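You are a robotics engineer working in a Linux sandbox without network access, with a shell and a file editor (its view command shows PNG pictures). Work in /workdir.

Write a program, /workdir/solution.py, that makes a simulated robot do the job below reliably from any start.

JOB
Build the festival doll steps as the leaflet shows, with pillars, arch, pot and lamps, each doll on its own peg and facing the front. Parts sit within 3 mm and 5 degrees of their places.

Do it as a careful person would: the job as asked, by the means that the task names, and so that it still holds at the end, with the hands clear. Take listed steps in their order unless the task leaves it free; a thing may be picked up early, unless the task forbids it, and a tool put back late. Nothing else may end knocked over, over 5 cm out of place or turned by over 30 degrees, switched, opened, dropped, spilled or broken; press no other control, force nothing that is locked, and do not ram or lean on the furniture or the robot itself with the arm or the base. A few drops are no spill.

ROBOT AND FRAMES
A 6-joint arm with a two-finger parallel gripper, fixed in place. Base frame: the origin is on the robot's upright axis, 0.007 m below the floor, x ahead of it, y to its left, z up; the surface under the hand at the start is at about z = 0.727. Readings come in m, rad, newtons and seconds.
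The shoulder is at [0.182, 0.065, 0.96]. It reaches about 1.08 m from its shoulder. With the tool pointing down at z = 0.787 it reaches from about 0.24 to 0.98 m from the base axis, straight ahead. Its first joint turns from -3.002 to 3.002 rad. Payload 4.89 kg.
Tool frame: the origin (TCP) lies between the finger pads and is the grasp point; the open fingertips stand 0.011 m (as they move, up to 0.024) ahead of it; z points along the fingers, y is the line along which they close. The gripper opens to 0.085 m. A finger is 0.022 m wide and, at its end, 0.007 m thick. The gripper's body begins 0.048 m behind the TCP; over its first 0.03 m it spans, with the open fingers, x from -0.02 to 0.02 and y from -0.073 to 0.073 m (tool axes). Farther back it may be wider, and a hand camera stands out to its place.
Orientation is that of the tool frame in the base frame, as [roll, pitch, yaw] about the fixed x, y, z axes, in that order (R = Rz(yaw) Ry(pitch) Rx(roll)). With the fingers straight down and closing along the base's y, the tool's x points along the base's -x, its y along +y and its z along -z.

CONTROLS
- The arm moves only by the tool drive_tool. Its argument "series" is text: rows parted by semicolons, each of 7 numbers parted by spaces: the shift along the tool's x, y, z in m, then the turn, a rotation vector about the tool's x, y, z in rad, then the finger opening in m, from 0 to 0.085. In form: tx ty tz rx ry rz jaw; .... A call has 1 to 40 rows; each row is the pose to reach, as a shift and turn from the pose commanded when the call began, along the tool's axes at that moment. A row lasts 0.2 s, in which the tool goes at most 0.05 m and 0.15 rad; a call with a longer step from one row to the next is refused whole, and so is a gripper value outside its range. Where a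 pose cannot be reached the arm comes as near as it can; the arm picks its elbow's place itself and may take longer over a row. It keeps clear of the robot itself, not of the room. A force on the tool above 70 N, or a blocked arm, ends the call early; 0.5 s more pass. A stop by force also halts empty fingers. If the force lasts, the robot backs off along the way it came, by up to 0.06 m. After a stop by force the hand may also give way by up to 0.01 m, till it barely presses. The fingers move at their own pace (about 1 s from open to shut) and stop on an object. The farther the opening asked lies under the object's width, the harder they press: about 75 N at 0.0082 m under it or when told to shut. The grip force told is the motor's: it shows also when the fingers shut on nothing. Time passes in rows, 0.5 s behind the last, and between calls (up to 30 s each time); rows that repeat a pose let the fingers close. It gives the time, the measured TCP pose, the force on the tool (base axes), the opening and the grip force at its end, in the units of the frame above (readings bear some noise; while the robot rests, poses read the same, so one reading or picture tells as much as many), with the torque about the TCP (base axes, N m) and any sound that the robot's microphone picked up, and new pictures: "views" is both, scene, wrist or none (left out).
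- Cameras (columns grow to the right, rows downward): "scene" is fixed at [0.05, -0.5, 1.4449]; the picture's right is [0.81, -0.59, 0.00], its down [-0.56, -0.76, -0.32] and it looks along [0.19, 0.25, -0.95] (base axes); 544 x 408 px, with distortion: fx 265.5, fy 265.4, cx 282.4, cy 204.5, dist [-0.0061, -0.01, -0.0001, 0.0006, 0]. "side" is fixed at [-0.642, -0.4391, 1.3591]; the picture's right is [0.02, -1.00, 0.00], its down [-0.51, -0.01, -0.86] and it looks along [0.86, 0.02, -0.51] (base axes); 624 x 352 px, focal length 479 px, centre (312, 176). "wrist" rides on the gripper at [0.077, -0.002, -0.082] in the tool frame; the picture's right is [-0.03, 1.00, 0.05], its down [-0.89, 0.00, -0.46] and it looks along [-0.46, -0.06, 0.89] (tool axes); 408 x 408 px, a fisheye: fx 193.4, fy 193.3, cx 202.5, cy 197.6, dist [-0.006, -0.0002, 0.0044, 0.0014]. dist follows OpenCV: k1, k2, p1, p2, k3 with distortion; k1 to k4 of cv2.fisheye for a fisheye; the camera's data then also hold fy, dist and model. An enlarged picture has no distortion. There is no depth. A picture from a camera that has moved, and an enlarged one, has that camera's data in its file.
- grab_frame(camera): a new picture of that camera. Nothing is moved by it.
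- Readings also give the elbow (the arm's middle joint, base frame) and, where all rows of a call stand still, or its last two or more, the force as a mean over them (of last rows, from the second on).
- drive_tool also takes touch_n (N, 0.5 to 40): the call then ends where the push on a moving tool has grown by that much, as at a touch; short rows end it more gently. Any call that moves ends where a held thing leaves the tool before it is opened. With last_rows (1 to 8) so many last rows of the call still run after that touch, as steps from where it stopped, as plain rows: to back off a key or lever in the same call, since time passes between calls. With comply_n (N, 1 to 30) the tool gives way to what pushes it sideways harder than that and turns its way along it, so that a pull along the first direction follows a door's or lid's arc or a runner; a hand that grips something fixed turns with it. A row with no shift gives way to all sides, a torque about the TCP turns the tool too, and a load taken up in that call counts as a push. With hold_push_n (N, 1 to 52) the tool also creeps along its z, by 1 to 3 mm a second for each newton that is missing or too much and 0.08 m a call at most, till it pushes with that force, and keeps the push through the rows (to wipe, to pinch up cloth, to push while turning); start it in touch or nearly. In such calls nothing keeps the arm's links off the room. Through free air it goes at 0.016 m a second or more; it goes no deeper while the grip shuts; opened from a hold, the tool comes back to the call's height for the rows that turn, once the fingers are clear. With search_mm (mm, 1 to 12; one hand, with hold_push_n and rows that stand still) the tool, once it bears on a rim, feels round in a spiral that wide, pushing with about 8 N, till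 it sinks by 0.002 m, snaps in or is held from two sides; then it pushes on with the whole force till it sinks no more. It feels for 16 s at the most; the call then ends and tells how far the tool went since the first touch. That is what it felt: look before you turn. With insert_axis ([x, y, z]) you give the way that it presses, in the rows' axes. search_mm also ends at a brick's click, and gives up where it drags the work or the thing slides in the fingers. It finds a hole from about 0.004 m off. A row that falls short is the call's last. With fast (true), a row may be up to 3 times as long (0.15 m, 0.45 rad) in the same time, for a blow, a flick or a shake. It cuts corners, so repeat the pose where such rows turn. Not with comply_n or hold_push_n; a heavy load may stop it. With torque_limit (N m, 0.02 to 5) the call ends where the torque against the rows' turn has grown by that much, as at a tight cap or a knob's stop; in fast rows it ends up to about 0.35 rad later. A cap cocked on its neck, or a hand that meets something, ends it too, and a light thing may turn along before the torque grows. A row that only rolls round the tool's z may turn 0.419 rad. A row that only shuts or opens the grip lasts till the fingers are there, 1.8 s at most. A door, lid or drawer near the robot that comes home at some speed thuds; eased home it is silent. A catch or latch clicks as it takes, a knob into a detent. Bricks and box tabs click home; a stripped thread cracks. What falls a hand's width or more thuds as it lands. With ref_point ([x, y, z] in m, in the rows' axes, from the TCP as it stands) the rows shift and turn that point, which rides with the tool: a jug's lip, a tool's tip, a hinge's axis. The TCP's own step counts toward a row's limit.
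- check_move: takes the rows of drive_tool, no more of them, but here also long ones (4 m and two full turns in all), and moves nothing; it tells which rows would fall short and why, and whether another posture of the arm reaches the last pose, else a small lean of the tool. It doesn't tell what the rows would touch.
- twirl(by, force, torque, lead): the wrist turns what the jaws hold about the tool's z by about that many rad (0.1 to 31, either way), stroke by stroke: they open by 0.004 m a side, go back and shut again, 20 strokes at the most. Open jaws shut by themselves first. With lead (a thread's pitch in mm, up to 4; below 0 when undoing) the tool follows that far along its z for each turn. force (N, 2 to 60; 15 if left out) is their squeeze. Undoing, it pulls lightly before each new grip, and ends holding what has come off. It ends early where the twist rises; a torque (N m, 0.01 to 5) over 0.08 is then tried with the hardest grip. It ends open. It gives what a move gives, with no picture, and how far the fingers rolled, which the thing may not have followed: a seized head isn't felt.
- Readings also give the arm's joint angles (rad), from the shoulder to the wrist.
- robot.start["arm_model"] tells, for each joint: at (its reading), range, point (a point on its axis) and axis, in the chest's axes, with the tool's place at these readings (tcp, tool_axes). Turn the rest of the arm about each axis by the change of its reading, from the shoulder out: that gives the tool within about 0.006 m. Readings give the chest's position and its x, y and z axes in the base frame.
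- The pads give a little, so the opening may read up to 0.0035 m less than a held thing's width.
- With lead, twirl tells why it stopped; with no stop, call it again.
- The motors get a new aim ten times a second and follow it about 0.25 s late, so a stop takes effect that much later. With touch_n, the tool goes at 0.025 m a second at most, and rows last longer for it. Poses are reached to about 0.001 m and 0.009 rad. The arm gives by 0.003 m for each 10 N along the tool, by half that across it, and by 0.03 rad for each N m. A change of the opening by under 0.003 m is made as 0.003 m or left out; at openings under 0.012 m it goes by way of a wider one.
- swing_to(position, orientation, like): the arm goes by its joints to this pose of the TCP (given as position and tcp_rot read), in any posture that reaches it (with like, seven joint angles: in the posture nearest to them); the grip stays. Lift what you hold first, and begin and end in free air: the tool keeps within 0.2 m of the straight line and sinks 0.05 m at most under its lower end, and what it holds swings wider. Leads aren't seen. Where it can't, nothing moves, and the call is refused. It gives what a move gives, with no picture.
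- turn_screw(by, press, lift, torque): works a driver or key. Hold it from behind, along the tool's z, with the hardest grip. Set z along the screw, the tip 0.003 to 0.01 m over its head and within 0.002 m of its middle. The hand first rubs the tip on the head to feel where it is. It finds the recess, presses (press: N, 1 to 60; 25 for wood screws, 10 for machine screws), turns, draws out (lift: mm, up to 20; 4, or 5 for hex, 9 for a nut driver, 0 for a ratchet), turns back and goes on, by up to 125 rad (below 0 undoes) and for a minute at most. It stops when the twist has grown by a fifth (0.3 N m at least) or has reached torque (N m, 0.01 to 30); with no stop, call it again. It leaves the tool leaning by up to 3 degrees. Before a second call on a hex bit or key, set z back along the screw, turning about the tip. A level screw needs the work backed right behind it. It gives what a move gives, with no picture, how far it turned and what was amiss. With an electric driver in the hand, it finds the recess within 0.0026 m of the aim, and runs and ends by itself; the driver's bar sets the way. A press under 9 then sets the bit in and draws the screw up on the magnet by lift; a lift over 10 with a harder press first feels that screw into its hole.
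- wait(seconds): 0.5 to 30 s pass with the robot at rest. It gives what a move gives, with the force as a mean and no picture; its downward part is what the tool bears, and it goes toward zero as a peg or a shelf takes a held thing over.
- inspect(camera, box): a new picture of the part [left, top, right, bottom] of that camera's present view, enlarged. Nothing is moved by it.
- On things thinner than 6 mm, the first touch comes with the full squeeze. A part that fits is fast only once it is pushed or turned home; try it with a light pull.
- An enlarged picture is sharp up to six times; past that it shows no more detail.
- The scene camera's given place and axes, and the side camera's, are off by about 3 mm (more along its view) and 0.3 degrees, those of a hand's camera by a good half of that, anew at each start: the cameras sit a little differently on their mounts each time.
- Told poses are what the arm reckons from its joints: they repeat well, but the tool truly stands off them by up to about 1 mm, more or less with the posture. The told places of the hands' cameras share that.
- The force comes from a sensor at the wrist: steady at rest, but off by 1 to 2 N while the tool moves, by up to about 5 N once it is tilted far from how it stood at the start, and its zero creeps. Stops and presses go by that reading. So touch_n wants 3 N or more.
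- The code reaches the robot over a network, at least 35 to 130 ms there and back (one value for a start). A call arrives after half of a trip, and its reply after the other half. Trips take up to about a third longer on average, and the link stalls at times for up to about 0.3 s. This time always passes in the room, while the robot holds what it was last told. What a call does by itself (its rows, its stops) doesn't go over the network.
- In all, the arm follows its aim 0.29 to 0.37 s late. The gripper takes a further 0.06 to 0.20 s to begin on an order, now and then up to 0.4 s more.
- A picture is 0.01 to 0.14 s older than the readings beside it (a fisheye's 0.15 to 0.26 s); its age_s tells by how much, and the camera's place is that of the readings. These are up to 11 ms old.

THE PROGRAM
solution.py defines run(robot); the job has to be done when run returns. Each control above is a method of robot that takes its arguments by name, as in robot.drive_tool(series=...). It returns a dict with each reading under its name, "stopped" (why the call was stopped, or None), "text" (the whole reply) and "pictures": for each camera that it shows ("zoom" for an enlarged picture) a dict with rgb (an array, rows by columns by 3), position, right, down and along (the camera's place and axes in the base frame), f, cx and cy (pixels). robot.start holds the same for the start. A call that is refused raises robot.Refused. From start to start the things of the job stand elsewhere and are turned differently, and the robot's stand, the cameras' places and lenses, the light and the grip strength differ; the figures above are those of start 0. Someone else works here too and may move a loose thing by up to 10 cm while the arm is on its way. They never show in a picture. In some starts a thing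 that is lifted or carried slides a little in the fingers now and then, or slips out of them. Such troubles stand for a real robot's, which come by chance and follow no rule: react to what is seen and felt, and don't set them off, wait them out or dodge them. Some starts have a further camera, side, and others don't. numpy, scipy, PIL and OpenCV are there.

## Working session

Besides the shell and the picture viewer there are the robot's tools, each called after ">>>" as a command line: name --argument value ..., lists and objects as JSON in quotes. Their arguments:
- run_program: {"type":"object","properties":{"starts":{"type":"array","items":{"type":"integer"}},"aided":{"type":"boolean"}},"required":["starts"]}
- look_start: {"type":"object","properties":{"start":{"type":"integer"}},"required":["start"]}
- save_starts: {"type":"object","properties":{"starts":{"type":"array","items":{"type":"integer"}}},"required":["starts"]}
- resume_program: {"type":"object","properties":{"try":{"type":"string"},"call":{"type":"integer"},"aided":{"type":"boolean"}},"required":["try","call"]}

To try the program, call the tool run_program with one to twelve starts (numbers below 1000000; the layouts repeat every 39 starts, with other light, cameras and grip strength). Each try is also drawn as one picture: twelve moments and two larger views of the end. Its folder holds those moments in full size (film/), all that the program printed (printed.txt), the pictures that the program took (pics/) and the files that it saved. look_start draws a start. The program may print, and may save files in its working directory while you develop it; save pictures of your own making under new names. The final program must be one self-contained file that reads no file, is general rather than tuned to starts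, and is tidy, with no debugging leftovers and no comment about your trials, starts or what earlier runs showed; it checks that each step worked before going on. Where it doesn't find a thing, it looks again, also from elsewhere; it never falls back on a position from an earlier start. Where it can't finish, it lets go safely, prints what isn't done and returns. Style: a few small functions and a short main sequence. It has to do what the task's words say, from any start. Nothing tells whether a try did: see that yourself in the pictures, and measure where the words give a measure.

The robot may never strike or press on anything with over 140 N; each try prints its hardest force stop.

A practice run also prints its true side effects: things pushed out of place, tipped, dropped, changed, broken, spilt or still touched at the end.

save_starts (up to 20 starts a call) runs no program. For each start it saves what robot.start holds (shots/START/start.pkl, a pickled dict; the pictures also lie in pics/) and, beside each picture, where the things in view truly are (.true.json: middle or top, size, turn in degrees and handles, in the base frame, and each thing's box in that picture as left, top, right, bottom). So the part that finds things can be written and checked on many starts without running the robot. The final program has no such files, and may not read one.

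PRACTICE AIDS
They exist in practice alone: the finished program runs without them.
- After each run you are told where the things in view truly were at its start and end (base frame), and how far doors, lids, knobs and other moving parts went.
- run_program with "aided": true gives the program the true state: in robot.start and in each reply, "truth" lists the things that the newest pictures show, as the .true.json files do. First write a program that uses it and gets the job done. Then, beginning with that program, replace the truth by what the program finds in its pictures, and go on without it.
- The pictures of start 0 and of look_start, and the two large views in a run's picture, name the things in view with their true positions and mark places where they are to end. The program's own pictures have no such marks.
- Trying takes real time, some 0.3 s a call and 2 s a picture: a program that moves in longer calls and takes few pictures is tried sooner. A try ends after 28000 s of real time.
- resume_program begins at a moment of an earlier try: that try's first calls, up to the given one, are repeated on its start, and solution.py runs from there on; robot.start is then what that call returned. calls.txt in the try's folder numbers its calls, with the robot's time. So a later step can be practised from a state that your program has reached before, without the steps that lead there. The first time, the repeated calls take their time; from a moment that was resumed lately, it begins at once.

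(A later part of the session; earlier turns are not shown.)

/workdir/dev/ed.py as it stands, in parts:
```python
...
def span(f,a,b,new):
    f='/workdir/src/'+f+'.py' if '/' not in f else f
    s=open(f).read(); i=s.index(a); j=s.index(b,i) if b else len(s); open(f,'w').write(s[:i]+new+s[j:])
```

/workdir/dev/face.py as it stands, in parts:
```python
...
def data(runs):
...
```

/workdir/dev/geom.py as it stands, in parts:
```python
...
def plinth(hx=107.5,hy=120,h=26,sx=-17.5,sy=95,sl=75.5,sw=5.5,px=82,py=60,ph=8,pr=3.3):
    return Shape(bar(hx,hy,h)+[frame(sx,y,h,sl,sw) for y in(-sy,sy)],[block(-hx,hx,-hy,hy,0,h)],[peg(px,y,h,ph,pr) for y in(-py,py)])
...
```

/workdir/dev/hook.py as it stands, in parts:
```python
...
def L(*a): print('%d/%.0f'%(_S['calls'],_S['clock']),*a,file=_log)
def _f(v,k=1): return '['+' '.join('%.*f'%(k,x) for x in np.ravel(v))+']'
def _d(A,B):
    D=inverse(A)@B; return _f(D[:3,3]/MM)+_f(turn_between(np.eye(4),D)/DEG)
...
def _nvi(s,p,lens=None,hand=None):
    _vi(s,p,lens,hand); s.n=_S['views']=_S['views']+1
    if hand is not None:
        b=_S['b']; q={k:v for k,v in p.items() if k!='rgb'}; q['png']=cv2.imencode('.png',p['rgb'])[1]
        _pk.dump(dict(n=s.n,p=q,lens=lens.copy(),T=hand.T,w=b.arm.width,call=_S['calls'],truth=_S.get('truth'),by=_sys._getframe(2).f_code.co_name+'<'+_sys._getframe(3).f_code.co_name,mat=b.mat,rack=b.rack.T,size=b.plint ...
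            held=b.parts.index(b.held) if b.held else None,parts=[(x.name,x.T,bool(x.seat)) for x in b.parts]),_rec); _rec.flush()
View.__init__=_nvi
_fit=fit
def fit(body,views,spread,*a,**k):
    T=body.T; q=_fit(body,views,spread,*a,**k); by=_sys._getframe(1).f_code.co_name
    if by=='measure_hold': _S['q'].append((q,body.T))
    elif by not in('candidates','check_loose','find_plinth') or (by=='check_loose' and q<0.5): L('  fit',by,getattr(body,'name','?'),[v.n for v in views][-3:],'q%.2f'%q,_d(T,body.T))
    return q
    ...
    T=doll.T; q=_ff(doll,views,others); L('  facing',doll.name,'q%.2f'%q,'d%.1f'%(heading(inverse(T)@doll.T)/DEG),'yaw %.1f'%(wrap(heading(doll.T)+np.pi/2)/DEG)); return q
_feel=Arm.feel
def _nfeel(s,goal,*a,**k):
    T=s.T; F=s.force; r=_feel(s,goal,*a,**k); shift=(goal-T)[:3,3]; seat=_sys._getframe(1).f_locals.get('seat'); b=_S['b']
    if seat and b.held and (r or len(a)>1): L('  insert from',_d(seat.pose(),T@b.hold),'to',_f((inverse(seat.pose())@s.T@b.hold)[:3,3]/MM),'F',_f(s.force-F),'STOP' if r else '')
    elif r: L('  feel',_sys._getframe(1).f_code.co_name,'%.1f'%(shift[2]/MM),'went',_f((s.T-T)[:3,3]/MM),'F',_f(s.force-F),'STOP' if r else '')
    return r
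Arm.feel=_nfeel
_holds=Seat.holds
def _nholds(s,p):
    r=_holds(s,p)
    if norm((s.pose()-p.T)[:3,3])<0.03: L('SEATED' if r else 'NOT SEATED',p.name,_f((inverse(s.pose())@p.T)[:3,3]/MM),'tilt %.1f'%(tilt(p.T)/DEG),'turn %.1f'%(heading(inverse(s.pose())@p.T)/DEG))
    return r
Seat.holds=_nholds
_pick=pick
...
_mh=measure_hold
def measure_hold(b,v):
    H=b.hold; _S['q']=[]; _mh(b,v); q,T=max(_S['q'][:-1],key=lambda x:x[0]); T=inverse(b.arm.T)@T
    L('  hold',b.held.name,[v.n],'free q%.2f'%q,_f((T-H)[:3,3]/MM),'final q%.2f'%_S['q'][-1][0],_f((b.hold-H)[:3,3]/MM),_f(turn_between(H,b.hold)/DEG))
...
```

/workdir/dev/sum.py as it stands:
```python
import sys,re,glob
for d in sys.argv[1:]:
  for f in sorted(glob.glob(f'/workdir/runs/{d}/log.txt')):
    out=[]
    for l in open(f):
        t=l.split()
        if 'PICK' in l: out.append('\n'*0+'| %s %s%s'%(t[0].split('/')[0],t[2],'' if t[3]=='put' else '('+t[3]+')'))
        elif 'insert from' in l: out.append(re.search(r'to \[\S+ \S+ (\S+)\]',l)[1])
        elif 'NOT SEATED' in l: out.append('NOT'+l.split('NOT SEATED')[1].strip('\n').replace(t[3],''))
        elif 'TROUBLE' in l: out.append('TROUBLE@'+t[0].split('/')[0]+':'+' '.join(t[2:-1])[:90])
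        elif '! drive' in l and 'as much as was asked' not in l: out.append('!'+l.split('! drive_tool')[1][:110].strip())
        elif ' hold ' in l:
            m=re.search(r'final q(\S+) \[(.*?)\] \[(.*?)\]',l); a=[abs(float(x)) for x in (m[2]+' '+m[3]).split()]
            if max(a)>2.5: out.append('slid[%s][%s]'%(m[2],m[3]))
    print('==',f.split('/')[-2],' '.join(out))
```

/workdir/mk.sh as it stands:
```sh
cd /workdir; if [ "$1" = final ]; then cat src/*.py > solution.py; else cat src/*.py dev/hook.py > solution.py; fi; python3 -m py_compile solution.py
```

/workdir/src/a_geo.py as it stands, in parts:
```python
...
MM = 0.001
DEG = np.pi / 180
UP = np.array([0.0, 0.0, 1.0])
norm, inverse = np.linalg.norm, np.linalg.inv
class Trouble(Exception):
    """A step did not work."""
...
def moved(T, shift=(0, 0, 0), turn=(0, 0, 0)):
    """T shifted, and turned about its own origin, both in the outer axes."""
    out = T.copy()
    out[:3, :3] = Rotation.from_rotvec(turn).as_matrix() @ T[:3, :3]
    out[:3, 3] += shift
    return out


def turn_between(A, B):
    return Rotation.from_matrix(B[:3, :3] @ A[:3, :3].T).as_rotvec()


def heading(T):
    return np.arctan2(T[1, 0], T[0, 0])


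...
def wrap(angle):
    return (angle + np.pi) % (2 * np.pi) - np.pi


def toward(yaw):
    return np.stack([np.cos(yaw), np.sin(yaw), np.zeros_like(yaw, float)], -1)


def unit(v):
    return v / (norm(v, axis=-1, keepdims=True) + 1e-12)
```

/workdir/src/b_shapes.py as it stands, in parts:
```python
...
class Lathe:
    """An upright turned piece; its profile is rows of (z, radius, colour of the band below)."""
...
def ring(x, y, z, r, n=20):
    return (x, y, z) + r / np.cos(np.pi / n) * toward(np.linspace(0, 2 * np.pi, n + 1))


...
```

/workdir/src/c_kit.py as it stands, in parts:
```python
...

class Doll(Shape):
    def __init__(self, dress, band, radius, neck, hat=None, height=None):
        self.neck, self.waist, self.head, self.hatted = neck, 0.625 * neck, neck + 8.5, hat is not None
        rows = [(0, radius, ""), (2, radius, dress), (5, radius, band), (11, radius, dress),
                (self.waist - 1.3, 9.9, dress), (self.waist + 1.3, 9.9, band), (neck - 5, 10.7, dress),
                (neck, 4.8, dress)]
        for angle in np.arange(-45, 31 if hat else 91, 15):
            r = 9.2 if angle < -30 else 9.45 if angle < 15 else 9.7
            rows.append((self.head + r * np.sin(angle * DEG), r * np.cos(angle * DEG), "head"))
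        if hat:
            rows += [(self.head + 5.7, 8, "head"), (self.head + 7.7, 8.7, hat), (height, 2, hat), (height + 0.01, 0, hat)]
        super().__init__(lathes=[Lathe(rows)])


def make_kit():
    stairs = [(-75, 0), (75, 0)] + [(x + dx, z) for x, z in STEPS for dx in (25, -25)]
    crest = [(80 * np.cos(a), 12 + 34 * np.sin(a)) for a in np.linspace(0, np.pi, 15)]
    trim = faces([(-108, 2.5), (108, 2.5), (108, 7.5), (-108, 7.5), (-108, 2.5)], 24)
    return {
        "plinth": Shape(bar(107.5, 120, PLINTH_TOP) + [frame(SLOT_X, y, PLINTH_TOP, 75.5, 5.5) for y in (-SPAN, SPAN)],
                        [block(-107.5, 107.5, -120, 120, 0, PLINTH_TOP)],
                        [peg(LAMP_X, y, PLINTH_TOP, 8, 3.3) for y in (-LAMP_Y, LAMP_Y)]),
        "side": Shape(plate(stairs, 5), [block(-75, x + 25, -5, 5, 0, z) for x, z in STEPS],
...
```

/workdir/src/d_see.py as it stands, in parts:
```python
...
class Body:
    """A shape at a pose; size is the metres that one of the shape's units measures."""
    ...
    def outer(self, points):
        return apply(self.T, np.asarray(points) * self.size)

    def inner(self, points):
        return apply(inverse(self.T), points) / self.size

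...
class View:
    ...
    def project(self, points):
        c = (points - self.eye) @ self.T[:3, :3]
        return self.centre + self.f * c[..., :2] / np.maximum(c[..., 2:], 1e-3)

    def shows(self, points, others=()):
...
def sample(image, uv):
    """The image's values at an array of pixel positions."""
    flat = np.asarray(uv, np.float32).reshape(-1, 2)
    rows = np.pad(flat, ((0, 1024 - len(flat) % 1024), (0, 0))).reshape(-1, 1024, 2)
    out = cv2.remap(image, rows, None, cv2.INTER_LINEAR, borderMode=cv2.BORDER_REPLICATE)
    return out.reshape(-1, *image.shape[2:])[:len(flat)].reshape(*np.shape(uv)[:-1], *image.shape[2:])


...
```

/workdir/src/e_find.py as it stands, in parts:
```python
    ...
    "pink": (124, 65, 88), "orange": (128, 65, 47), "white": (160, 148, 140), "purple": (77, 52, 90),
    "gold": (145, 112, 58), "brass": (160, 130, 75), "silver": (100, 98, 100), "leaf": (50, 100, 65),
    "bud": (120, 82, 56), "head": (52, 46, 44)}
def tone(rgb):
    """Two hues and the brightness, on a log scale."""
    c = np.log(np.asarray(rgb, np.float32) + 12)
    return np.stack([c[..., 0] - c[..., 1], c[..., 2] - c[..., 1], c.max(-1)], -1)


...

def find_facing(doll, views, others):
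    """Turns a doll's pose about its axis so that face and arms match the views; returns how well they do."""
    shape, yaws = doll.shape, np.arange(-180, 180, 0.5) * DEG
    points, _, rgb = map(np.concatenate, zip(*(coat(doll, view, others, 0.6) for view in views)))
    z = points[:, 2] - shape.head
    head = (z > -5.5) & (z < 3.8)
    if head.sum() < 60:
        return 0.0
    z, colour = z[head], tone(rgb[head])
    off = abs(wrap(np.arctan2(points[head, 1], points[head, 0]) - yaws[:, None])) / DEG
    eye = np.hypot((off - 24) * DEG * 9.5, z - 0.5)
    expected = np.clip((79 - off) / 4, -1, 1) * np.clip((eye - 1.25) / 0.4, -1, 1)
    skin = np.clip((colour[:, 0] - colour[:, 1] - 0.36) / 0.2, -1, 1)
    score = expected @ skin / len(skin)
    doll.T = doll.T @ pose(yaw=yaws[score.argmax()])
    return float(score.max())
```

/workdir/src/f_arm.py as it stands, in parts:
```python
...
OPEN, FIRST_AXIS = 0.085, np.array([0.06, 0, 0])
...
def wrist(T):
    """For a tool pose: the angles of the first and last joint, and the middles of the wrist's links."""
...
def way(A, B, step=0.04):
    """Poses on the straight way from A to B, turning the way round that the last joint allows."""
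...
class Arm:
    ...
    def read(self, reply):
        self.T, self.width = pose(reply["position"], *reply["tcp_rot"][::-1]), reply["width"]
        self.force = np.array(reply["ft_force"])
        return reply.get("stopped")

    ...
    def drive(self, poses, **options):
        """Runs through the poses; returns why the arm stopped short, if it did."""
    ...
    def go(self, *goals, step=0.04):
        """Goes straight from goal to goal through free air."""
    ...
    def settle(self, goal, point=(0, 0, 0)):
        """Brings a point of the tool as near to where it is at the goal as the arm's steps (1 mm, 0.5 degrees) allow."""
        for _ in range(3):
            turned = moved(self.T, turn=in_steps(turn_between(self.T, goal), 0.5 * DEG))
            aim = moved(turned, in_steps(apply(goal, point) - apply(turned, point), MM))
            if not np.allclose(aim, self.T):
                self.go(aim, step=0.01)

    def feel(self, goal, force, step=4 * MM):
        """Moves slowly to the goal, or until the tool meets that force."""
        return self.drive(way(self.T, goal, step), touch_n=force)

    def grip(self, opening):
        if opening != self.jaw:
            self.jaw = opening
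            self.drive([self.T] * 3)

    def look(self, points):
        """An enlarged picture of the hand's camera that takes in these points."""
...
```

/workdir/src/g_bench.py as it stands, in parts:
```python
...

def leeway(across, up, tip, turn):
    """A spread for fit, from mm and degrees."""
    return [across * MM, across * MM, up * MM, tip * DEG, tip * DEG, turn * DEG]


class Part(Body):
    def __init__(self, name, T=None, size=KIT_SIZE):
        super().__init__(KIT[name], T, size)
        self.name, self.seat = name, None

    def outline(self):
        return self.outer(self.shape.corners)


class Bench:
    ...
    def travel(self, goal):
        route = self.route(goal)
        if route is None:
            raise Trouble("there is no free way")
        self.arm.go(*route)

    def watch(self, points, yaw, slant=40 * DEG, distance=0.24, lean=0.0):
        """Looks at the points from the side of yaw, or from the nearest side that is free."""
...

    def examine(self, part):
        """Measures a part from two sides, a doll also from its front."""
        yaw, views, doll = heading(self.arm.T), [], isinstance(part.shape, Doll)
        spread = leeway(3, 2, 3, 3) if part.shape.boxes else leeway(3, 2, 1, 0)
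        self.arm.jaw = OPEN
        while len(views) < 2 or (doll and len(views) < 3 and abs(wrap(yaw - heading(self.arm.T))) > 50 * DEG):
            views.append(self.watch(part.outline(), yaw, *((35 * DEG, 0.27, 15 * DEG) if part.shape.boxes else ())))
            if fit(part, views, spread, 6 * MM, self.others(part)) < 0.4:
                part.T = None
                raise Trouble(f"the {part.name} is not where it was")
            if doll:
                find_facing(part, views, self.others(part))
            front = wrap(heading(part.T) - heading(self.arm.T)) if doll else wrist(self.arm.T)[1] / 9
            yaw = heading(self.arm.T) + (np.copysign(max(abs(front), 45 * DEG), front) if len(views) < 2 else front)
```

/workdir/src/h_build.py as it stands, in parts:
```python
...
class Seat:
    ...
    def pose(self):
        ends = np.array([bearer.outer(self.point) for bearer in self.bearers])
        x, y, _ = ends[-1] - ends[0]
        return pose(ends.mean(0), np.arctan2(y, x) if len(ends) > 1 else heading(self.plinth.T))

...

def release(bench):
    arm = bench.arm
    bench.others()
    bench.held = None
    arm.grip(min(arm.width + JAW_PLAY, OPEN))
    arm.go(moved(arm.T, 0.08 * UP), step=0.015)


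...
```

View /workdir/v/a.png

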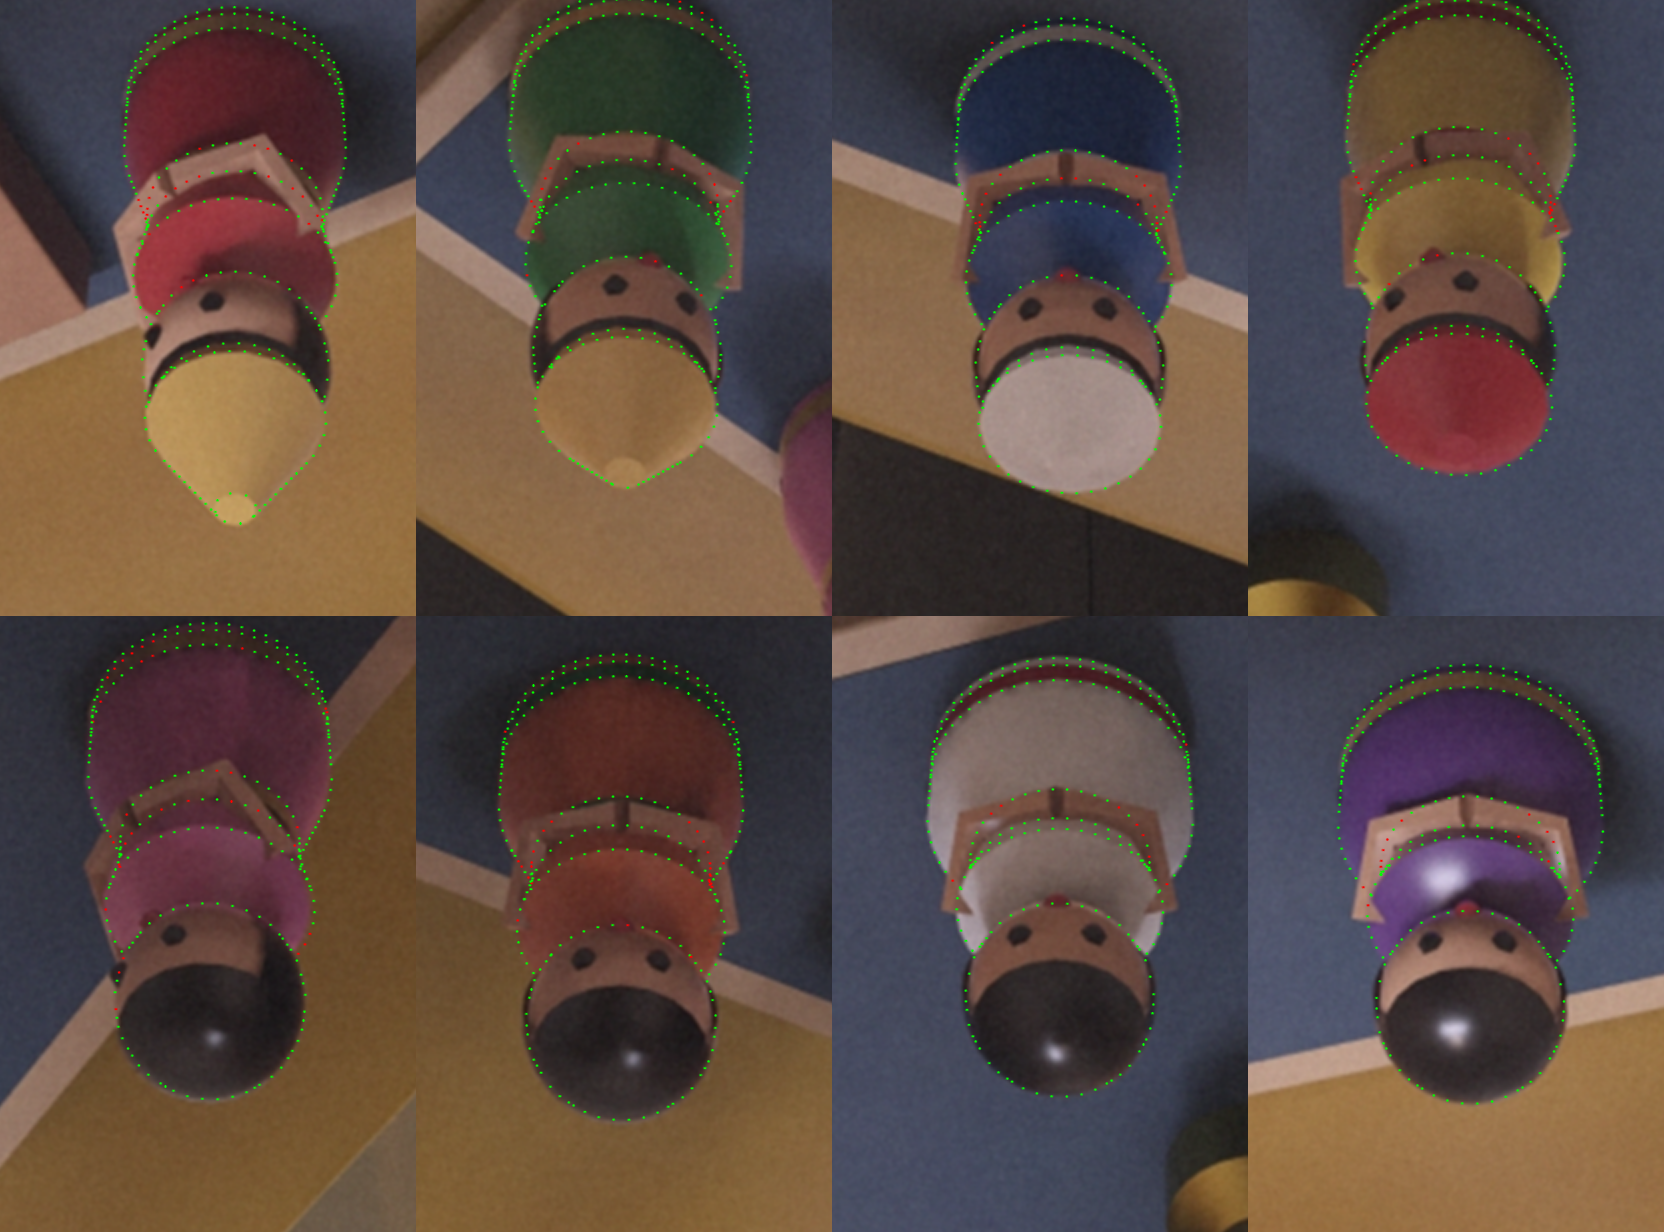

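```bash
cd /workdir && cat > /tmp/e.py <<'EOF'
from dev.ed import *
span('c_kit','class Doll(','def make_kit','''class Doll(Shape):
    def __init__(self, dress, band, radius, neck, hat=None, height=None):
        self.head = neck + 8.5
        rows = [(0, radius, ""), (1.5, radius, dress), (4.5, radius, band), (11, radius, dress),
                (0.625 * neck, 10, dress), (neck - 5, 11, dress), (neck, 4.8, dress)]
        for angle in np.arange(-45, 31 if hat else 91, 15):
            r = 9.4 if angle < -30 else 9.7
            rows.append((self.head + r * np.sin(angle * DEG), r * np.cos(angle * DEG), "head"))
        if hat:
            rows += [(self.head + 8, 9, "head"), (height, 2, hat), (height + 0.01, 0, hat)]
        super().__init__(lathes=[Lathe(rows)])


''')
EOF
./py /tmp/e.py
cat > /tmp/a.py <<'EOF'
from dev.face import *
from dev.tune import RUNS
D=data(RUNS)
for run,ns,p,V,O,yaw in D: fit(p,V,leeway(3,2,1,0),6*MM,O)
pickle.dump([(run,ns,p.name,p.T,p.size,yaw) for run,ns,p,V,O,yaw in D],open('/tmp/fd.pkl','wb'))
# mean unwrapped face
A=np.arange(-130,130,1.)*DEG; Z=np.arange(9,-9,-0.15); acc={}
for run,ns,p,V,O,yaw in D:
    for v in V:
        q=Part(p.name,p.T,p.size); fit(q,[v],leeway(.5,0,.5,0),1*MM,O); q.T=q.T@pose(yaw=yaw-heading(q.T))
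        a,z=np.meshgrid(A,Z); r=np.sqrt(9.4**2-z**2); n=np.stack([r*np.cos(a),r*np.sin(a),z],-1); P=n+UP*q.shape.head
        w=np.clip((unit(q.inner(v.eye)-P)*unit(n)).sum(-1)-.3,0,1)
        c=sample(v.rgb,v.project(q.outer(P))); k=p.name in('red','green','blue','yellow')
        s=acc.setdefault(k,[0,0]); s[0]=s[0]+c*w[...,None]; s[1]=s[1]+w[...,None]
ims=[]
for k in acc:
    im=cv2.resize(np.clip(1.6*acc[k][0]/(acc[k][1]+1e-6),0,255).astype(np.uint8)[...,::-1],None,fx=4,fy=4)
    for d in range(-120,121,20): cv2.putText(im,'|%d'%d,((d+130)*4,470),0,.4,(0,255,255))
    for z in range(-8,9,2): cv2.putText(im,'-%d'%z,(0,int((9-z)/.15*4)+6),0,.4,(0,255,255))
    ims.append(im)
cv2.imwrite('v/a.png',np.vstack(ims))
EOF
./py /tmp/a.py
```

```text
(no output)
```

View /workdir/v/a.png

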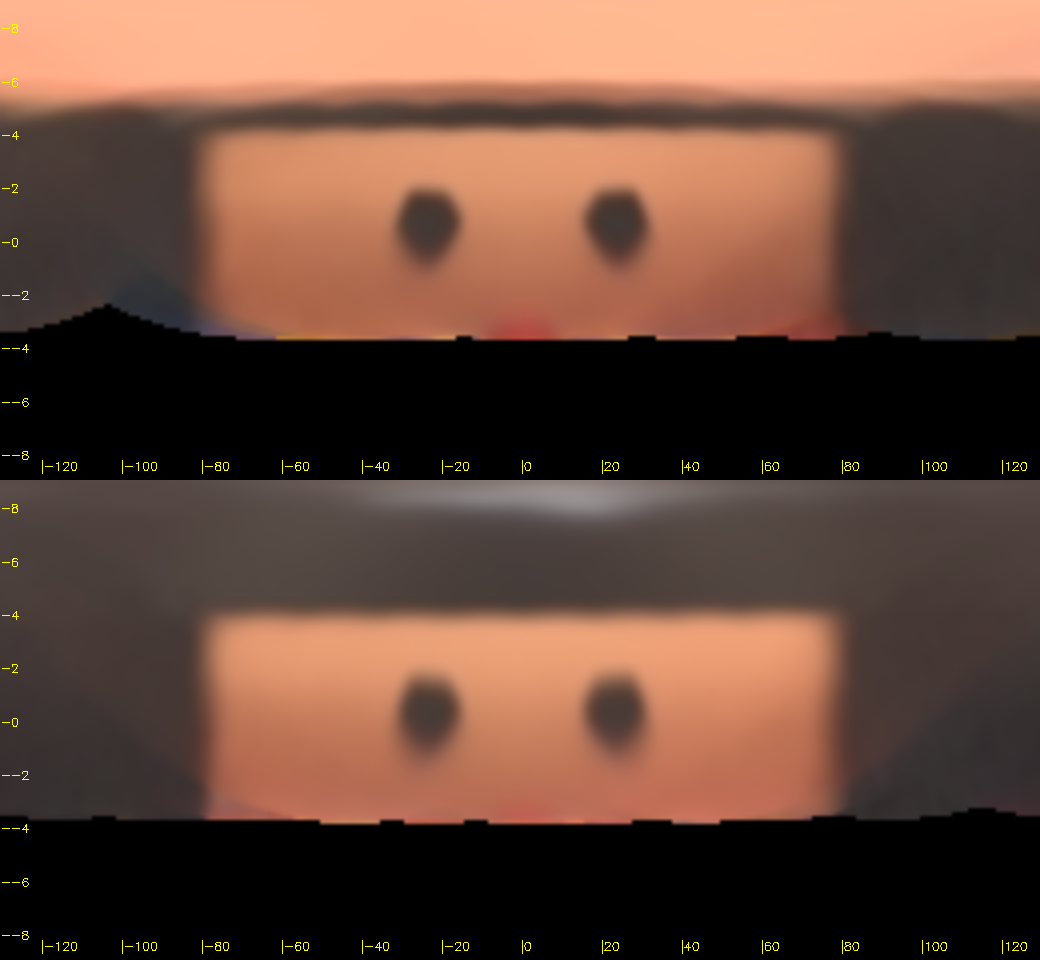

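```bash
cd /workdir && cat > /tmp/a.py <<'EOF'
from dev.face import *
from dev.tune import RUNS
D=data(RUNS)
for (run,ns,p,V,O,yaw),d in zip(D,pickle.load(open('/tmp/fd.pkl','rb'))): p.T=d[3]
A,Z=np.meshgrid(np.arange(0,360,.5)*DEG,np.arange(-2.5,4.9,.25))
off=abs(wrap(A))/DEG; eye=np.hypot((off-23.5)*DEG*9.4,Z-.5)
FACE=np.clip(np.minimum(np.minimum((79-off)*DEG*9.4,eye-1.3),4.15-Z)/.4,-1,1)
N=toward(A)*np.sqrt(9.4**2-Z**2)[...,None]+UP*Z[...,None]
def scores(p,v,O,mode,rec):
    q=Part(p.name,p.T,p.size)
    if rec: fit(q,[v],leeway(.5,0,rec,0),1*MM,O)
    P=N+UP*q.shape.head; w=np.clip((unit(q.inner(v.eye)-P)*unit(N)).sum(-1)-.35,0,1)*v.shows(q.outer(P),O)
    if w.sum()<10: return np.zeros(720),0
    t=tone(sample(v.rgb,v.project(q.outer(P)))); f=t[...,2]+mode[0]*(t[...,0]-t[...,1])
    s=np.clip((f-np.percentile(f[w>0],4)-mode[1])/mode[2],-1,1)*w
    return fft.irfft((fft.rfft(s)*fft.rfft(FACE).conj()).sum(0)),w.sum()
for mode,rec in (((1,.5,.3),0),((1,.5,.3),.01),((1,.5,.3),1),((1,.4,.3),1),((2,.7,.4),1),((2,.55,.4),1),((0,.3,.2),1)):
    E=[];E1=[];Q=[]
    for run,ns,p,V,O,yaw in D:
        S=[scores(p,v,O,mode,rec) for v in V]; s=sum(a for a,b in S)/sum(b for a,b in S)
        E.append(wrap(heading(p.T)+A[0,s.argmax()]-yaw)/DEG); E1.append(wrap(heading(p.T)+A[0,S[0][0].argmax()]-yaw)/DEG); Q.append(s.max())
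    E=np.array(E); print(mode,rec,'mean %.2f med|e| %.2f'%(np.median(E),np.median(abs(E))),'worst',np.sort(abs(E))[-6:].round(1),'first view',np.sort(np.abs(E1))[-6:].round(0),'q',np.sort(Q)[[0,1,5,40]].round(2),[(D[i][0][9:],D[i][1]) for i in np.argsort(abs(E))[-2:]])
EOF
./py /tmp/a.py
```

```text
(1, 0.5, 0.3) 0 mean 0.16 med|e| 0.50 worst [2.  2.5 2.5 2.5 5.  5. ] first view [ 3.  4.  4. 20. 37. 43.] q [0.68 0.7  0.73 0.79] [('16', [112, 113]), ('16', [88, 89])]
(1, 0.5, 0.3) 0.01 mean 0.00 med|e| 0.50 worst [1.5 1.5 1.8 2.  2.5 3.5] first view [ 3.  4.  5.  5. 10. 38.] q [0.7  0.7  0.73 0.8 ] [('16', [88, 89]), ('35', [60, 61])]
(1, 0.5, 0.3) 1 mean -0.00 med|e| 0.50 worst [1.1 1.1 1.3 1.5 2.  3.5] first view [ 2.  4.  5.  5. 20. 38.] q [0.69 0.7  0.73 0.8 ] [('17', [95, 96]), ('35', [60, 61])]
(1, 0.4, 0.3) 1 mean 0.00 med|e| 0.92 worst [1.6 1.6 1.8 2.  2.5 4. ] first view [ 4.  4. 10. 11. 20. 44.] q [0.56 0.58 0.63 0.77] [('17', [95, 96]), ('35', [60, 61])]
(2, 0.7, 0.4) 1 mean -0.00 med|e| 0.66 worst [1.5 1.5 1.5 1.6 2.5 4. ] first view [ 2.  2.  4.  5.  5. 35.] q [0.68 0.7  0.73 0.79] [('17', [95, 96]), ('35', [60, 61])]
(2, 0.55, 0.4) 1 mean 0.00 med|e| 0.98 worst [1.8 2.  2.  2.1 2.5 4.5] first view [ 5.  6. 18. 44. 51. 72.] q [0.53 0.54 0.61 0.77] [('17', [95, 96]), ('35', [60, 61])]
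(0, 0.3, 0.2) 1 mean 0.00 med|e| 0.50 worst [1.1 1.1 1.3 2.  2.  2. ] first view [ 3.  3.  4.  7.  8. 42.] q [0.63 0.63 0.71 0.79] [('0', [83, 84]), ('17', [95, 96])]
```

```bash
cd /workdir && sed -i 's/^for mode,rec in .*/for mode,rec in (((0,.35,.25),1),((0,.4,.3),1),((.5,.5,.3),1),((1,.6,.4),1)):/' /tmp/a.py && cat >> /tmp/a.py <<'EOF'
for i in np.argsort(abs(E))[-5:]:
    run,ns,p,V,O,yaw=D[i]; print(run,ns,p.name,E[i].round(1),[int(wrap(np.arctan2(*(v.eye-p.T[:3,3])[1::-1])-yaw)/DEG) for v in V],[round(wrap(heading(p.T)+A[0,scores(p,v,O,mode,rec)[0].argmax()]-yaw)/DEG,1) for v in V])
EOF
./py /tmp/a.py
```

```text
(0, 0.35, 0.25) 1 mean -0.00 med|e| 0.47 worst [1.1 1.1 1.3 1.5 1.5 2. ] first view [ 3.  3.  4.  5. 16. 38.] q [0.67 0.68 0.74 0.8 ] [('0', [83, 84]), ('17', [95, 96])]
(0, 0.4, 0.3) 1 mean 0.00 med|e| 0.36 worst [1.  1.  1.  1.  1.  1.5] first view [ 3.  3.  3.  6. 20. 32.] q [0.7  0.7  0.76 0.8 ] [('16', [122, 123]), ('17', [95, 96])]
(0.5, 0.5, 0.3) 1 mean 0.00 med|e| 0.42 worst [1.  1.  1.  1.1 2.  2. ] first view [ 3.  3.  3.  6. 10. 31.] q [0.74 0.75 0.77 0.81] [('35', [60, 61]), ('17', [95, 96])]
(1, 0.6, 0.4) 1 mean 0.00 med|e| 0.46 worst [1.1 1.1 1.1 1.3 2.  2.5] first view [ 3.  3.  3.  6. 12. 31.] q [0.73 0.73 0.75 0.8 ] [('17', [95, 96]), ('35', [60, 61])]
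019_start1 [101, 102] blue 1.1 [0, 43] [np.float64(0.6), np.float64(1.6)]
019_start1 [89, 90] pink 1.1 [0, 45] [np.float64(0.6), np.float64(1.6)]
019_start17 [93, 94] pink 1.3 [0, 44] [np.float64(0.3), np.float64(2.3)]
019_start17 [95, 96] blue -2.0 [-66, -1] [np.float64(-3.0), np.float64(-1.0)]
019_start35 [60, 61] red -2.5 [162, -44] [np.float64(3.0), np.float64(-2.5)]
```

```bash
cd /workdir && cat > /tmp/e.py <<'EOF'
from dev.ed import *
span('e_find','def find_facing',None,'''def find_facing(doll, views, others):
    """Turns a doll's pose about its axis so that its face and eyes match the views; returns how well they do."""
    radius = 9.4
    yaw, z = np.meshgrid(np.arange(0, 360, 0.25) * DEG, np.arange(-2.5, 4.9, 0.25))
    arc, head = abs(wrap(yaw)) * radius, toward(yaw) * np.sqrt(radius ** 2 - z ** 2)[..., None] + UP * z[..., None]
    face = np.clip(np.min([13 - arc, 4.15 - z, np.hypot(arc - 3.85, z - 0.5) - 1.3], 0) / 0.4, -1, 1)
    score, total, points = np.zeros(yaw.shape[1]), 1, head + UP * doll.shape.head
    for view in views:
        twin = Body(doll.shape, doll.T, doll.size)
        fit(twin, [view], leeway(0.5, 0, 1, 0), MM, others)
        weight = np.maximum((unit(twin.inner(view.eye) - points) * unit(head)).sum(-1) - 0.35, 0)
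        weight *= view.shows(twin.outer(points), others)
        if weight.any():
            light = tone(sample(view.rgb, view.project(twin.outer(points))))[..., 2]
            skin = np.clip((light - np.percentile(light[weight > 0], 4) - 0.4) / 0.3, -1, 1) * weight
            score, total = score + fft.irfft((fft.rfft(skin) * fft.rfft(face).conj()).sum(0)), total + weight.sum()
    doll.T = doll.T @ pose(yaw=yaw[0, score.argmax()])
    return float(score.max() / total)


''')
s=open('/workdir/src/g_bench.py').read(); i=s.index('def leeway'); j=s.index('class Part'); lee=s[i:j]; open('/workdir/src/g_bench.py','w').write(s[:i]+s[j:])
sub('d_see','def fit(body',lee+'def fit(body')
sub('e_find','"silver": (100, 98, 100),','"silver": (125, 112, 105), "mirror": (58, 62, 80),\n   ')
EOF
./py /tmp/e.py; sed -n 3,9p src/e_find.py
cat > solution.py <<'EOF'
import numpy as np
from scipy.spatial.transform import Rotation
def run(robot):
    s=robot.start; R=Rotation.from_euler('xyz',s['tcp_rot']).as_matrix(); print(s['clock'],s['position'],s['tcp_rot'],s['ft_force'])
    for k in range(2):
        r=robot.drive_tool(series='0 0 0 0 0 0 0',hold_push_n=8,search_mm=3,insert_axis=(-R[2]).tolist())
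        print(' | '.join(l for l in r['text'].split('\n') if not l.startswith(('joint','elbow','chest'))))
    r=robot.wait(seconds=1); print(r['position'],r['ft_force'])
    r=robot.drive_tool(series='0 0 0 0 0 0 0;0 0 0 0 0 0 0'); print(r['position'],r['ft_force'])
EOF
```

```text
TABLE_Z, MAT, KIT_SIZE = 0.73, np.array([0.77, 0.32]), 0.96 * MM
PALETTE = {
    "red": (128, 47, 51), "green": (48, 88, 54), "blue": (44, 58, 94), "yellow": (125, 98, 46),
    "pink": (124, 65, 88), "orange": (128, 65, 47), "white": (160, 148, 140), "purple": (77, 52, 90),
    "gold": (145, 112, 58), "brass": (160, 130, 75), "silver": (125, 112, 105), "mirror": (58, 62, 80),
    "leaf": (50, 100, 65),
    "bud": (120, 82, 56), "head": (52, 46, 44)}
```

>>> resume_program --try "019_start35" --call 84

```text
start 35: the program ran to its end; ended at 194 s after 4 calls; force stops 0; side effects: golu side0 is still touched; picture: runs/020_start35/film.png
truly, at the start (base frame, m): doll steps plinth middle [0.426, -0.361, 0.734], turned -45.0 degrees; white stepped side middle [0.545, -0.267, 0.792], turned 49.0 degrees; white stepped side middle [0.575, -0.232, 0.792], turned 49.0 degrees; red tread middle [0.116, -0.45, 0.738], turned 54.0 degrees; red tread middle [0.183, -0.511, 0.738], turned 52.0 degrees; red tread middle [0.242, -0.547, 0.738], turned 49.0 degrees; gold pillar middle [0.406, -0.172, 0.767], turned -23.0 degrees; gold pillar middle [0.456, -0.108, 0.767], turned 169.0 degrees; green arch middle [0.297, -0.615, 0.743], turned -109.0 degrees; white doll middle [0.578, -0.164, 0.745], turned 67.0 degrees; orange doll middle [0.693, -0.169, 0.747], turned -95.0 degrees; purple doll middle [0.634, -0.092, 0.745], turned -145.0 degrees; blue doll middle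 [0.624, -0.155, 0.749], turned 58.0 degrees; pink doll middle [0.519, 0.027, 0.748], turned -23.0 degrees; yellow doll middle [0.646, -0.232, 0.749], turned 51.0 degrees; red doll middle [0.473, -0.027, 0.753], turned 98.0 degrees
truly, at the end (base frame, m): doll steps plinth middle [0.437, -0.356, 0.734], turned -41.0 degrees; white stepped side middle [0.382, -0.286, 0.797], turned -41.0 degrees; white stepped side middle [0.575, -0.232, 0.792], turned 49.0 degrees; red tread middle [0.116, -0.45, 0.738], turned 54.0 degrees; red tread middle [0.183, -0.511, 0.738], turned 52.0 degrees; red tread middle [0.242, -0.547, 0.738], turned 49.0 degrees; gold pillar middle [0.406, -0.172, 0.767], turned -23.0 degrees; gold pillar middle [0.456, -0.108, 0.767], turned 169.0 degrees; green arch middle [0.297, -0.616, 0.743], turned -109.0 degrees; orange doll middle [0.693, -0.169, 0.747], turned -95.0 degrees; pink doll middle [0.519, 0.027, 0.748], turned -23.0 degrees; yellow doll middle [0.646, -0.232, 0.749], turned 51.0 degrees; red doll middle [0.473, -0.027, 0.753], turned 98.0 degrees; silver toy pot middle [0.566, -0.034, 0.75], turned -69.0 degrees; green doll middle [0.507, -0.101, 0.751], turned 48.0 degrees; toy lamp middle [0.475, -0.064, 0.743], turned 137.0 degrees
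156.0 [0.375, -0.2847, 0.8083] [-3.14, -0.002, 0.786] [-0.1, 0.0, 0.5]
clock: 174.4 | position: [0.3787, -0.2871, 0.7972] | tcp_rot: [-3.133, 0.005, 0.794] | ft_force: [-3.7, 5.6, 10.4] | mean force: [-1.42, 0.7, 7.34] | torque: [0.07, 0.21, -0.45] | width: 0.0097 | finger_force: 44.4 | the tool went since the first touch: [0.0032, -0.0014, -0.0004]
clock: 191.3 | position: [0.3816, -0.2852, 0.7966] | tcp_rot: [-3.135, 0.007, 0.85] | ft_force: [-5.1, 1.2, 7.3] | mean force: [-1.08, 0.65, 7.75] | torque: [-0.06, 0.18, -0.33] | width: 0.0092 | finger_force: 44.9 | the tool went since the first touch: [0.0028, 0.0021, -0.0004]
[0.3817, -0.2852, 0.7966] [-4.0, 2.8, 9.0]
[0.3818, -0.2852, 0.7965] [-4.5, 1.4, 7.1]
```

```bash
cd /workdir && cat > solution.py <<'EOF'
import numpy as np
from scipy.spatial.transform import Rotation
def run(robot):
    s=robot.start; R=Rotation.from_euler('xyz',s['tcp_rot']).as_matrix(); print(s['clock'],s['position'],s['tcp_rot'],s['ft_force'])
    for k in range(2):
        r=robot.drive_tool(series=';'.join('%f %f %f 0 0 0 0'%tuple(-R[2]*i*.001) for i in range(1,17)),comply_n=1.5,touch_n=10)
        print(' | '.join(l[:60] for l in r['text'].split('\n') if not l.startswith(('joint','elbow','chest'))))
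EOF
```

```text
(no output)
```

>>> resume_program --try "019_start35" --call 84

```text
start 35: the program ran to its end; ended at 161 s after 2 calls; force stops 0; side effects: golu side0 is still touched; picture: runs/021_start35/film.png
truly, at the start (base frame, m): doll steps plinth middle [0.426, -0.361, 0.734], turned -45.0 degrees; white stepped side middle [0.545, -0.267, 0.792], turned 49.0 degrees; white stepped side middle [0.575, -0.232, 0.792], turned 49.0 degrees; red tread middle [0.116, -0.45, 0.738], turned 54.0 degrees; red tread middle [0.183, -0.511, 0.738], turned 52.0 degrees; red tread middle [0.242, -0.547, 0.738], turned 49.0 degrees; gold pillar middle [0.406, -0.172, 0.767], turned -23.0 degrees; gold pillar middle [0.456, -0.108, 0.767], turned 169.0 degrees; green arch middle [0.297, -0.615, 0.743], turned -109.0 degrees; white doll middle [0.578, -0.164, 0.745], turned 67.0 degrees; orange doll middle [0.693, -0.169, 0.747], turned -95.0 degrees; purple doll middle [0.634, -0.092, 0.745], turned -145.0 degrees; blue doll middle [0.624, -0.155, 0.749], turned 58.0 degrees; pink doll middle [0.519, 0.027, 0.748], turned -23.0 degrees; yellow doll middle [0.646, -0.232, 0.749], turned 51.0 degrees; red doll middle [0.473, -0.027, 0.753], turned 98.0 degrees
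truly, at the end (base frame, m): doll steps plinth middle [0.426, -0.361, 0.734], turned -45.0 degrees; white stepped side middle [0.376, -0.287, 0.797], turned -45.0 degrees; white stepped side middle [0.575, -0.232, 0.792], turned 49.0 degrees; red tread middle [0.116, -0.45, 0.738], turned 54.0 degrees; red tread middle [0.183, -0.511, 0.738], turned 52.0 degrees; red tread middle [0.242, -0.547, 0.738], turned 49.0 degrees; gold pillar middle [0.406, -0.172, 0.767], turned -23.0 degrees; gold pillar middle [0.456, -0.108, 0.767], turned 169.0 degrees; green arch middle [0.297, -0.615, 0.743], turned -109.0 degrees; orange doll middle [0.693, -0.169, 0.747], turned -95.0 degrees; pink doll middle [0.519, 0.027, 0.748], turned -23.0 degrees; yellow doll middle [0.646, -0.232, 0.749], turned 51.0 degrees; red doll middle [0.473, -0.027, 0.753], turned 98.0 degrees; silver toy pot middle [0.566, -0.034, 0.75], turned -69.0 degrees; green doll middle [0.507, -0.101, 0.751], turned 48.0 degrees; toy lamp middle [0.475, -0.064, 0.743], turned 137.0 degrees
156.0 [0.375, -0.2847, 0.8083] [-3.14, -0.002, 0.786] [-0.1, 0.0, 0.5]
clock: 159.8 | position: [0.3752, -0.2858, 0.7976] | tcp_rot: [-3.14, 0.0, 0.786] | ft_force: [-0.8, 1.3, 3.2] | torque: [0.1, -0.18, 0.05] | width: 0.0092 | finger_force: 44.5 | stopped in row 16: the force on the tool changed by as much 
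clock: 161.4 | position: [0.3754, -0.2859, 0.7976] | tcp_rot: [-3.14, 0.0, 0.786] | ft_force: [-0.5, 0.5, -0.1] | torque: [-0.09, -0.09, 0.0] | width: 0.0092 | finger_force: 44.7 | stopped in row 6: the force on the tool changed by as much a
```

```bash
cd /workdir && cat > /tmp/e.py <<'EOF'
from dev.ed import *
sub('e_find','''    "leaf": (50, 100, 65),
    "bud"''','''    "leaf": (50, 100, 65), "bud"''')
sub('f_arm','''    def grip(self, opening):''','''    def press(self, depth):
        """Goes down until the held part bears, giving way to the chamfers that it meets."""
        floor = self.T[2, 3] - depth
        self.feel(moved(self.T, -(depth + 4 * MM) * UP), 4, MM)
        if self.T[2, 3] > floor + MM:
            self.drive(way(self.T, moved(self.T, (floor - 4 * MM - self.T[2, 3]) * UP), MM), touch_n=10, comply_n=2)

    def grip(self, opening):''')
span('h_build','def measure_hold','def release(','''def measure_hold(bench, also=()):
    """Looks how the part sits in the fingers, in which it may have slid; returns the view.

    One picture hardly tells depth, so a slide is believed only where it fits plainly better than none.
    """
    arm, part, others, found = bench.arm, bench.held, bench.others(bench.held), []
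    view = arm.look(np.vstack([part.outline(), *also]))
    guesses = [(0, 0, None, 0)] + [(z, 0, leeway(0, 4, 0, 0), 0.06) for z in (6, -2, -8, -14, -20, -26)]
    guesses += [(z, tip, leeway(3, 3, 4, 2), 0.15) for z in (0, -8, -16) for tip in (-12, 0, 12)]
    for z, tip, spread, doubt in guesses:
        twin = Part(part.name, moved(arm.T @ pose(pitch=tip * DEG) @ bench.hold, z * MM * UP), part.size)
        if spread:
            fit(twin, [view], spread, 5 * MM, others)
        rough, quality = twin.T, fit(twin, [view], leeway(1, 0, 0.5, 0.5), 3 * MM, others)
        found.append((quality - doubt - 40 * abs((twin.T - rough)[:, 3] @ arm.T[:, 0]), twin.T))
    quality, T = max(found, key=lambda f: f[0])
    if quality < 0.35:
        raise Trouble(f"the {part.name} is not to be seen in the fingers")
    part.T, bench.hold = T, inverse(arm.T) @ T
    return view


def insert(bench, seat):
    """Lowers the held part a little in front of its seat, clear of the step behind, then onto the seat."""
    arm, front = bench.arm, 3 * MM * bench.plinth.T[:3, 0]
    low, high = (seat.depth + 4 * MM) * UP, (seat.depth + 0.03) * UP
    bench.travel(moved(seat.pose(), high + front) @ inverse(bench.hold))
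    for nudge in (np.zeros(3), np.zeros(3), *(1.8 * MM * toward(heading(arm.T) + np.arange(4) * np.pi / 2))):
        view = measure_hold(bench, ring(*seat.pose()[:3, 3], 0.035))
        for bearer in seat.bearers:
            fit(bearer, [view], leeway(0.7, 0, 0, 0.2), 2 * MM, bench.others(bearer))
        goal = moved(seat.pose(), nudge) @ inverse(bench.hold)
        if not arm.feel(moved(goal, low + front), 6):
            arm.settle(moved(goal, low), bench.hold[:3, 3])
            arm.press(low[2])
            measure_hold(bench)
            if (bench.held.T - seat.pose())[2, 3] < 3 * MM:
                return
        arm.go(moved(arm.T, (goal - arm.T)[2, 3] * UP + high), moved(goal, high + front), step=0.008)
    raise Trouble(f"the {bench.held.name} does not go home")


''')
span('g_bench','    def examine(',None,'''    def examine(self, part):
        """Measures a part from two sides, a doll also from its front."""
        yaws, views, doll = [], [], isinstance(part.shape, Doll)
        spread = leeway(3, 2, 3, 3) if part.shape.boxes else leeway(3, 2, 1, 0)
        yaw, self.arm.jaw = heading(self.arm.T), OPEN
        while len(views) < 2 or (doll and len(views) < 3 and abs(wrap(yaw - np.array(yaws))).min() > 30 * DEG):
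            views.append(self.watch(part.outline(), yaw, *((35 * DEG, 0.27, 15 * DEG) if part.shape.boxes else ())))
            yaws.append(heading(self.arm.T))
            if fit(part, views, spread, 6 * MM, self.others(part)) < 0.4:
                part.T = None
                raise Trouble(f"the {part.name} is not where it was")
            if doll:
                find_facing(part, views, self.others(part))
            front = wrap(heading(part.T) - yaws[-1]) if doll else wrist(self.arm.T)[1] / 9
            yaw = yaws[-1] + (np.copysign(max(abs(front), 45 * DEG), front) if len(views) < 2 else front)


''')
h='/workdir/dev/hook.py'
span(h,'def measure_hold(b,v)','_bi=','''def measure_hold(b,*a):
    H=b.hold; _S['q']=[]; v=_mh(b,*a); Q=[q for q,T in _S['q'][::2]]
    L('  hold',b.held.name,[v.n],'q0 %.2f qz %.2f qf %.2f'%(Q[0],max(Q[1:7]),max(Q[7:])),'final q%.2f'%[q for q,T in _S['q'] if T is b.held.T][-1],_f((b.hold-H)[:3,3]/MM),_f(turn_between(H,b.hold)/DEG)); return v
''')
sub(h,"held=b.parts.index","hold=b.hold,held=b.parts.index")
span(h,'_feel=Arm.feel','_holds=','''_feel=Arm.feel
def _nfeel(s,goal,*a,**k):
    T=s.T; F=s.force; r=_feel(s,goal,*a,**k); _S['first']=s.T; by=_sys._getframe(1).f_code.co_name
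    if r and by!='press': L('  feel',by,'%.1f'%((goal-T)[2,3]/MM),'went',_f((s.T-T)[:3,3]/MM),'F',_f(s.force-F))
    return r
Arm.feel=_nfeel
_press=Arm.press
def _npress(s,d):
    T=s.T; F=s.force; _press(s,d); seat=_sys._getframe(1).f_locals.get('seat'); b=_S['b']
    if seat: L('  insert from',_d(seat.pose(),T@b.hold),'first %.1f'%((inverse(seat.pose())@_S['first']@b.hold)[2,3]/MM),'to',_f((inverse(seat.pose())@s.T@b.hold)[:3,3]/MM),'F',_f(s.force-F))
    else: L('  press %.1f'%(d/MM),'went',_f((s.T-T)[:3,3]/MM))
Arm.press=_npress
''')
sub('/workdir/dev/sum.py',"out.append(re.search(r'to \\[\\S+ \\S+ (\\S+)\\]',l)[1])","m=re.search(r'first (\\S+) to \\[\\S+ \\S+ (\\S+)\\]',l); out.append('.' if float(m[1])<2 else m[1]+'>'+m[2])\n        elif ' feel ' in l: out.append('FEEL-'+t[2])")
EOF
./py /tmp/e.py; sh mk.sh; cat dev/t3.py; timeout 500 ./py dev/t3.py 2>&1 | tail -30 | cut -c1-400
```

```text
from dev.lib import *
import dev.lib as L
np.set_printoptions(precision=2,suppress=True,linewidth=200)
lsa=L.linear_sum_assignment
def spy(C):
    r,c=lsa(C); base=C[r,c].sum(); out=[]
    for i,k in zip(r,c):
        D=C.copy(); D[(C==C[i]).all(1),k]=99; a,b=lsa(D); out.append('%.2f/%.1f'%(np.exp(-C[i,k])-.02,D[a,b].sum()-base))
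    print(*out,end=' | '); return r,c
L.linear_sum_assignment=spy
for s in (0,3,9,17,31,19):
    S,b=bench9(s); vs=S['V'](('survey',),b.arm.lens); t0=time.time()
    b.find_parts(vs)
    print('\n',s,'%.1fs'%(time.time()-t0),[(kind(t),round(e)) for t in S['t'] if (e:=min([norm(p.T[:2,3]-t['centre'][:2])*1000 for p in b.parts if p.name==kind(t) and p.T is not None],default=999))>2.5], (inverse(b.rack.T)@b.mat)[:2,3])
    if s==0: mont([draw(v,b.others(),1) for v in vs],'v/a.png',4)
print([p.name for p in b.parts[7:]])
0.59/1.4 0.55/1.3 | 0.71/0.5 0.70/0.5 0.60/0.4 | 0.77/1.8 | 0.51/1.6 0.55/1.7 0.52/1.5 0.47/1.3 0.56/1.6 0.28/1.2 0.27/1.2 0.32/1.6 0.48/1.3 0.47/1.0 0.48/1.0 0.61/1.2 0.39/1.2 | 
 0 25.7s [] [-0.06 -0.19]
0.58/1.0 0.58/1.0 | 0.70/0.7 0.66/0.7 0.56/0.5 | 0.83/1.5 | 0.45/1.9 0.44/1.8 0.35/2.0 0.32/1.8 0.51/1.8 0.36/1.7 0.23/2.2 0.38/1.2 0.38/1.8 0.46/1.2 0.51/1.2 0.57/1.3 0.32/1.2 | 
 3 24.6s [] [-0.07 -0.2 ]
0.61/1.5 0.59/1.5 | 0.70/0.6 0.76/0.6 0.62/0.4 | 0.76/1.8 | 0.54/1.9 0.53/1.9 0.46/1.7 0.42/1.6 0.48/1.5 0.38/2.1 0.30/2.2 0.54/2.2 0.40/1.6 0.46/1.3 0.47/1.3 0.59/1.2 0.43/1.3 | 
 9 22.8s [] [-0.06 -0.2 ]
0.48/1.6 0.45/1.5 | 0.66/0.7 0.53/0.5 0.45/0.3 | 0.69/1.3 | 0.49/2.1 0.48/2.1 0.39/1.3 0.47/1.5 0.42/1.2 0.33/1.7 0.29/2.1 0.41/1.7 0.39/1.8 0.49/1.3 0.39/1.3 0.48/1.1 0.43/1.3 | 
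 17 25.7s [] [-0.07 -0.19]
0.57/2.0 0.53/1.9 | 0.74/0.7 0.66/0.6 0.63/0.6 | 0.78/2.2 | 0.46/2.1 0.47/2.1 0.49/1.9 0.46/1.6 0.45/1.5 0.30/1.6 0.34/1.6 0.35/1.3 0.39/1.6 0.53/1.1 0.40/1.1 0.55/1.3 0.36/1.3 | 
 31 26.7s [] [-0.07 -0.19]
0.62/1.8 0.56/1.7 | 0.66/0.6 0.66/0.6 0.63/0.6 | 0.70/1.5 | 0.54/1.7 0.50/1.6 0.41/1.9 0.36/1.6 0.55/1.3 0.38/1.5 0.37/1.5 0.42/1.5 0.48/1.6 0.58/1.0 0.54/1.0 0.68/1.2 0.38/1.1 | 
 19 23.3s [] [-0.07 -0.2 ]
['pillar', 'pillar', 'lamp', 'lamp', 'pot', 'red', 'green', 'blue', 'yellow', 'pink', 'orange', 'white', 'purple']
```

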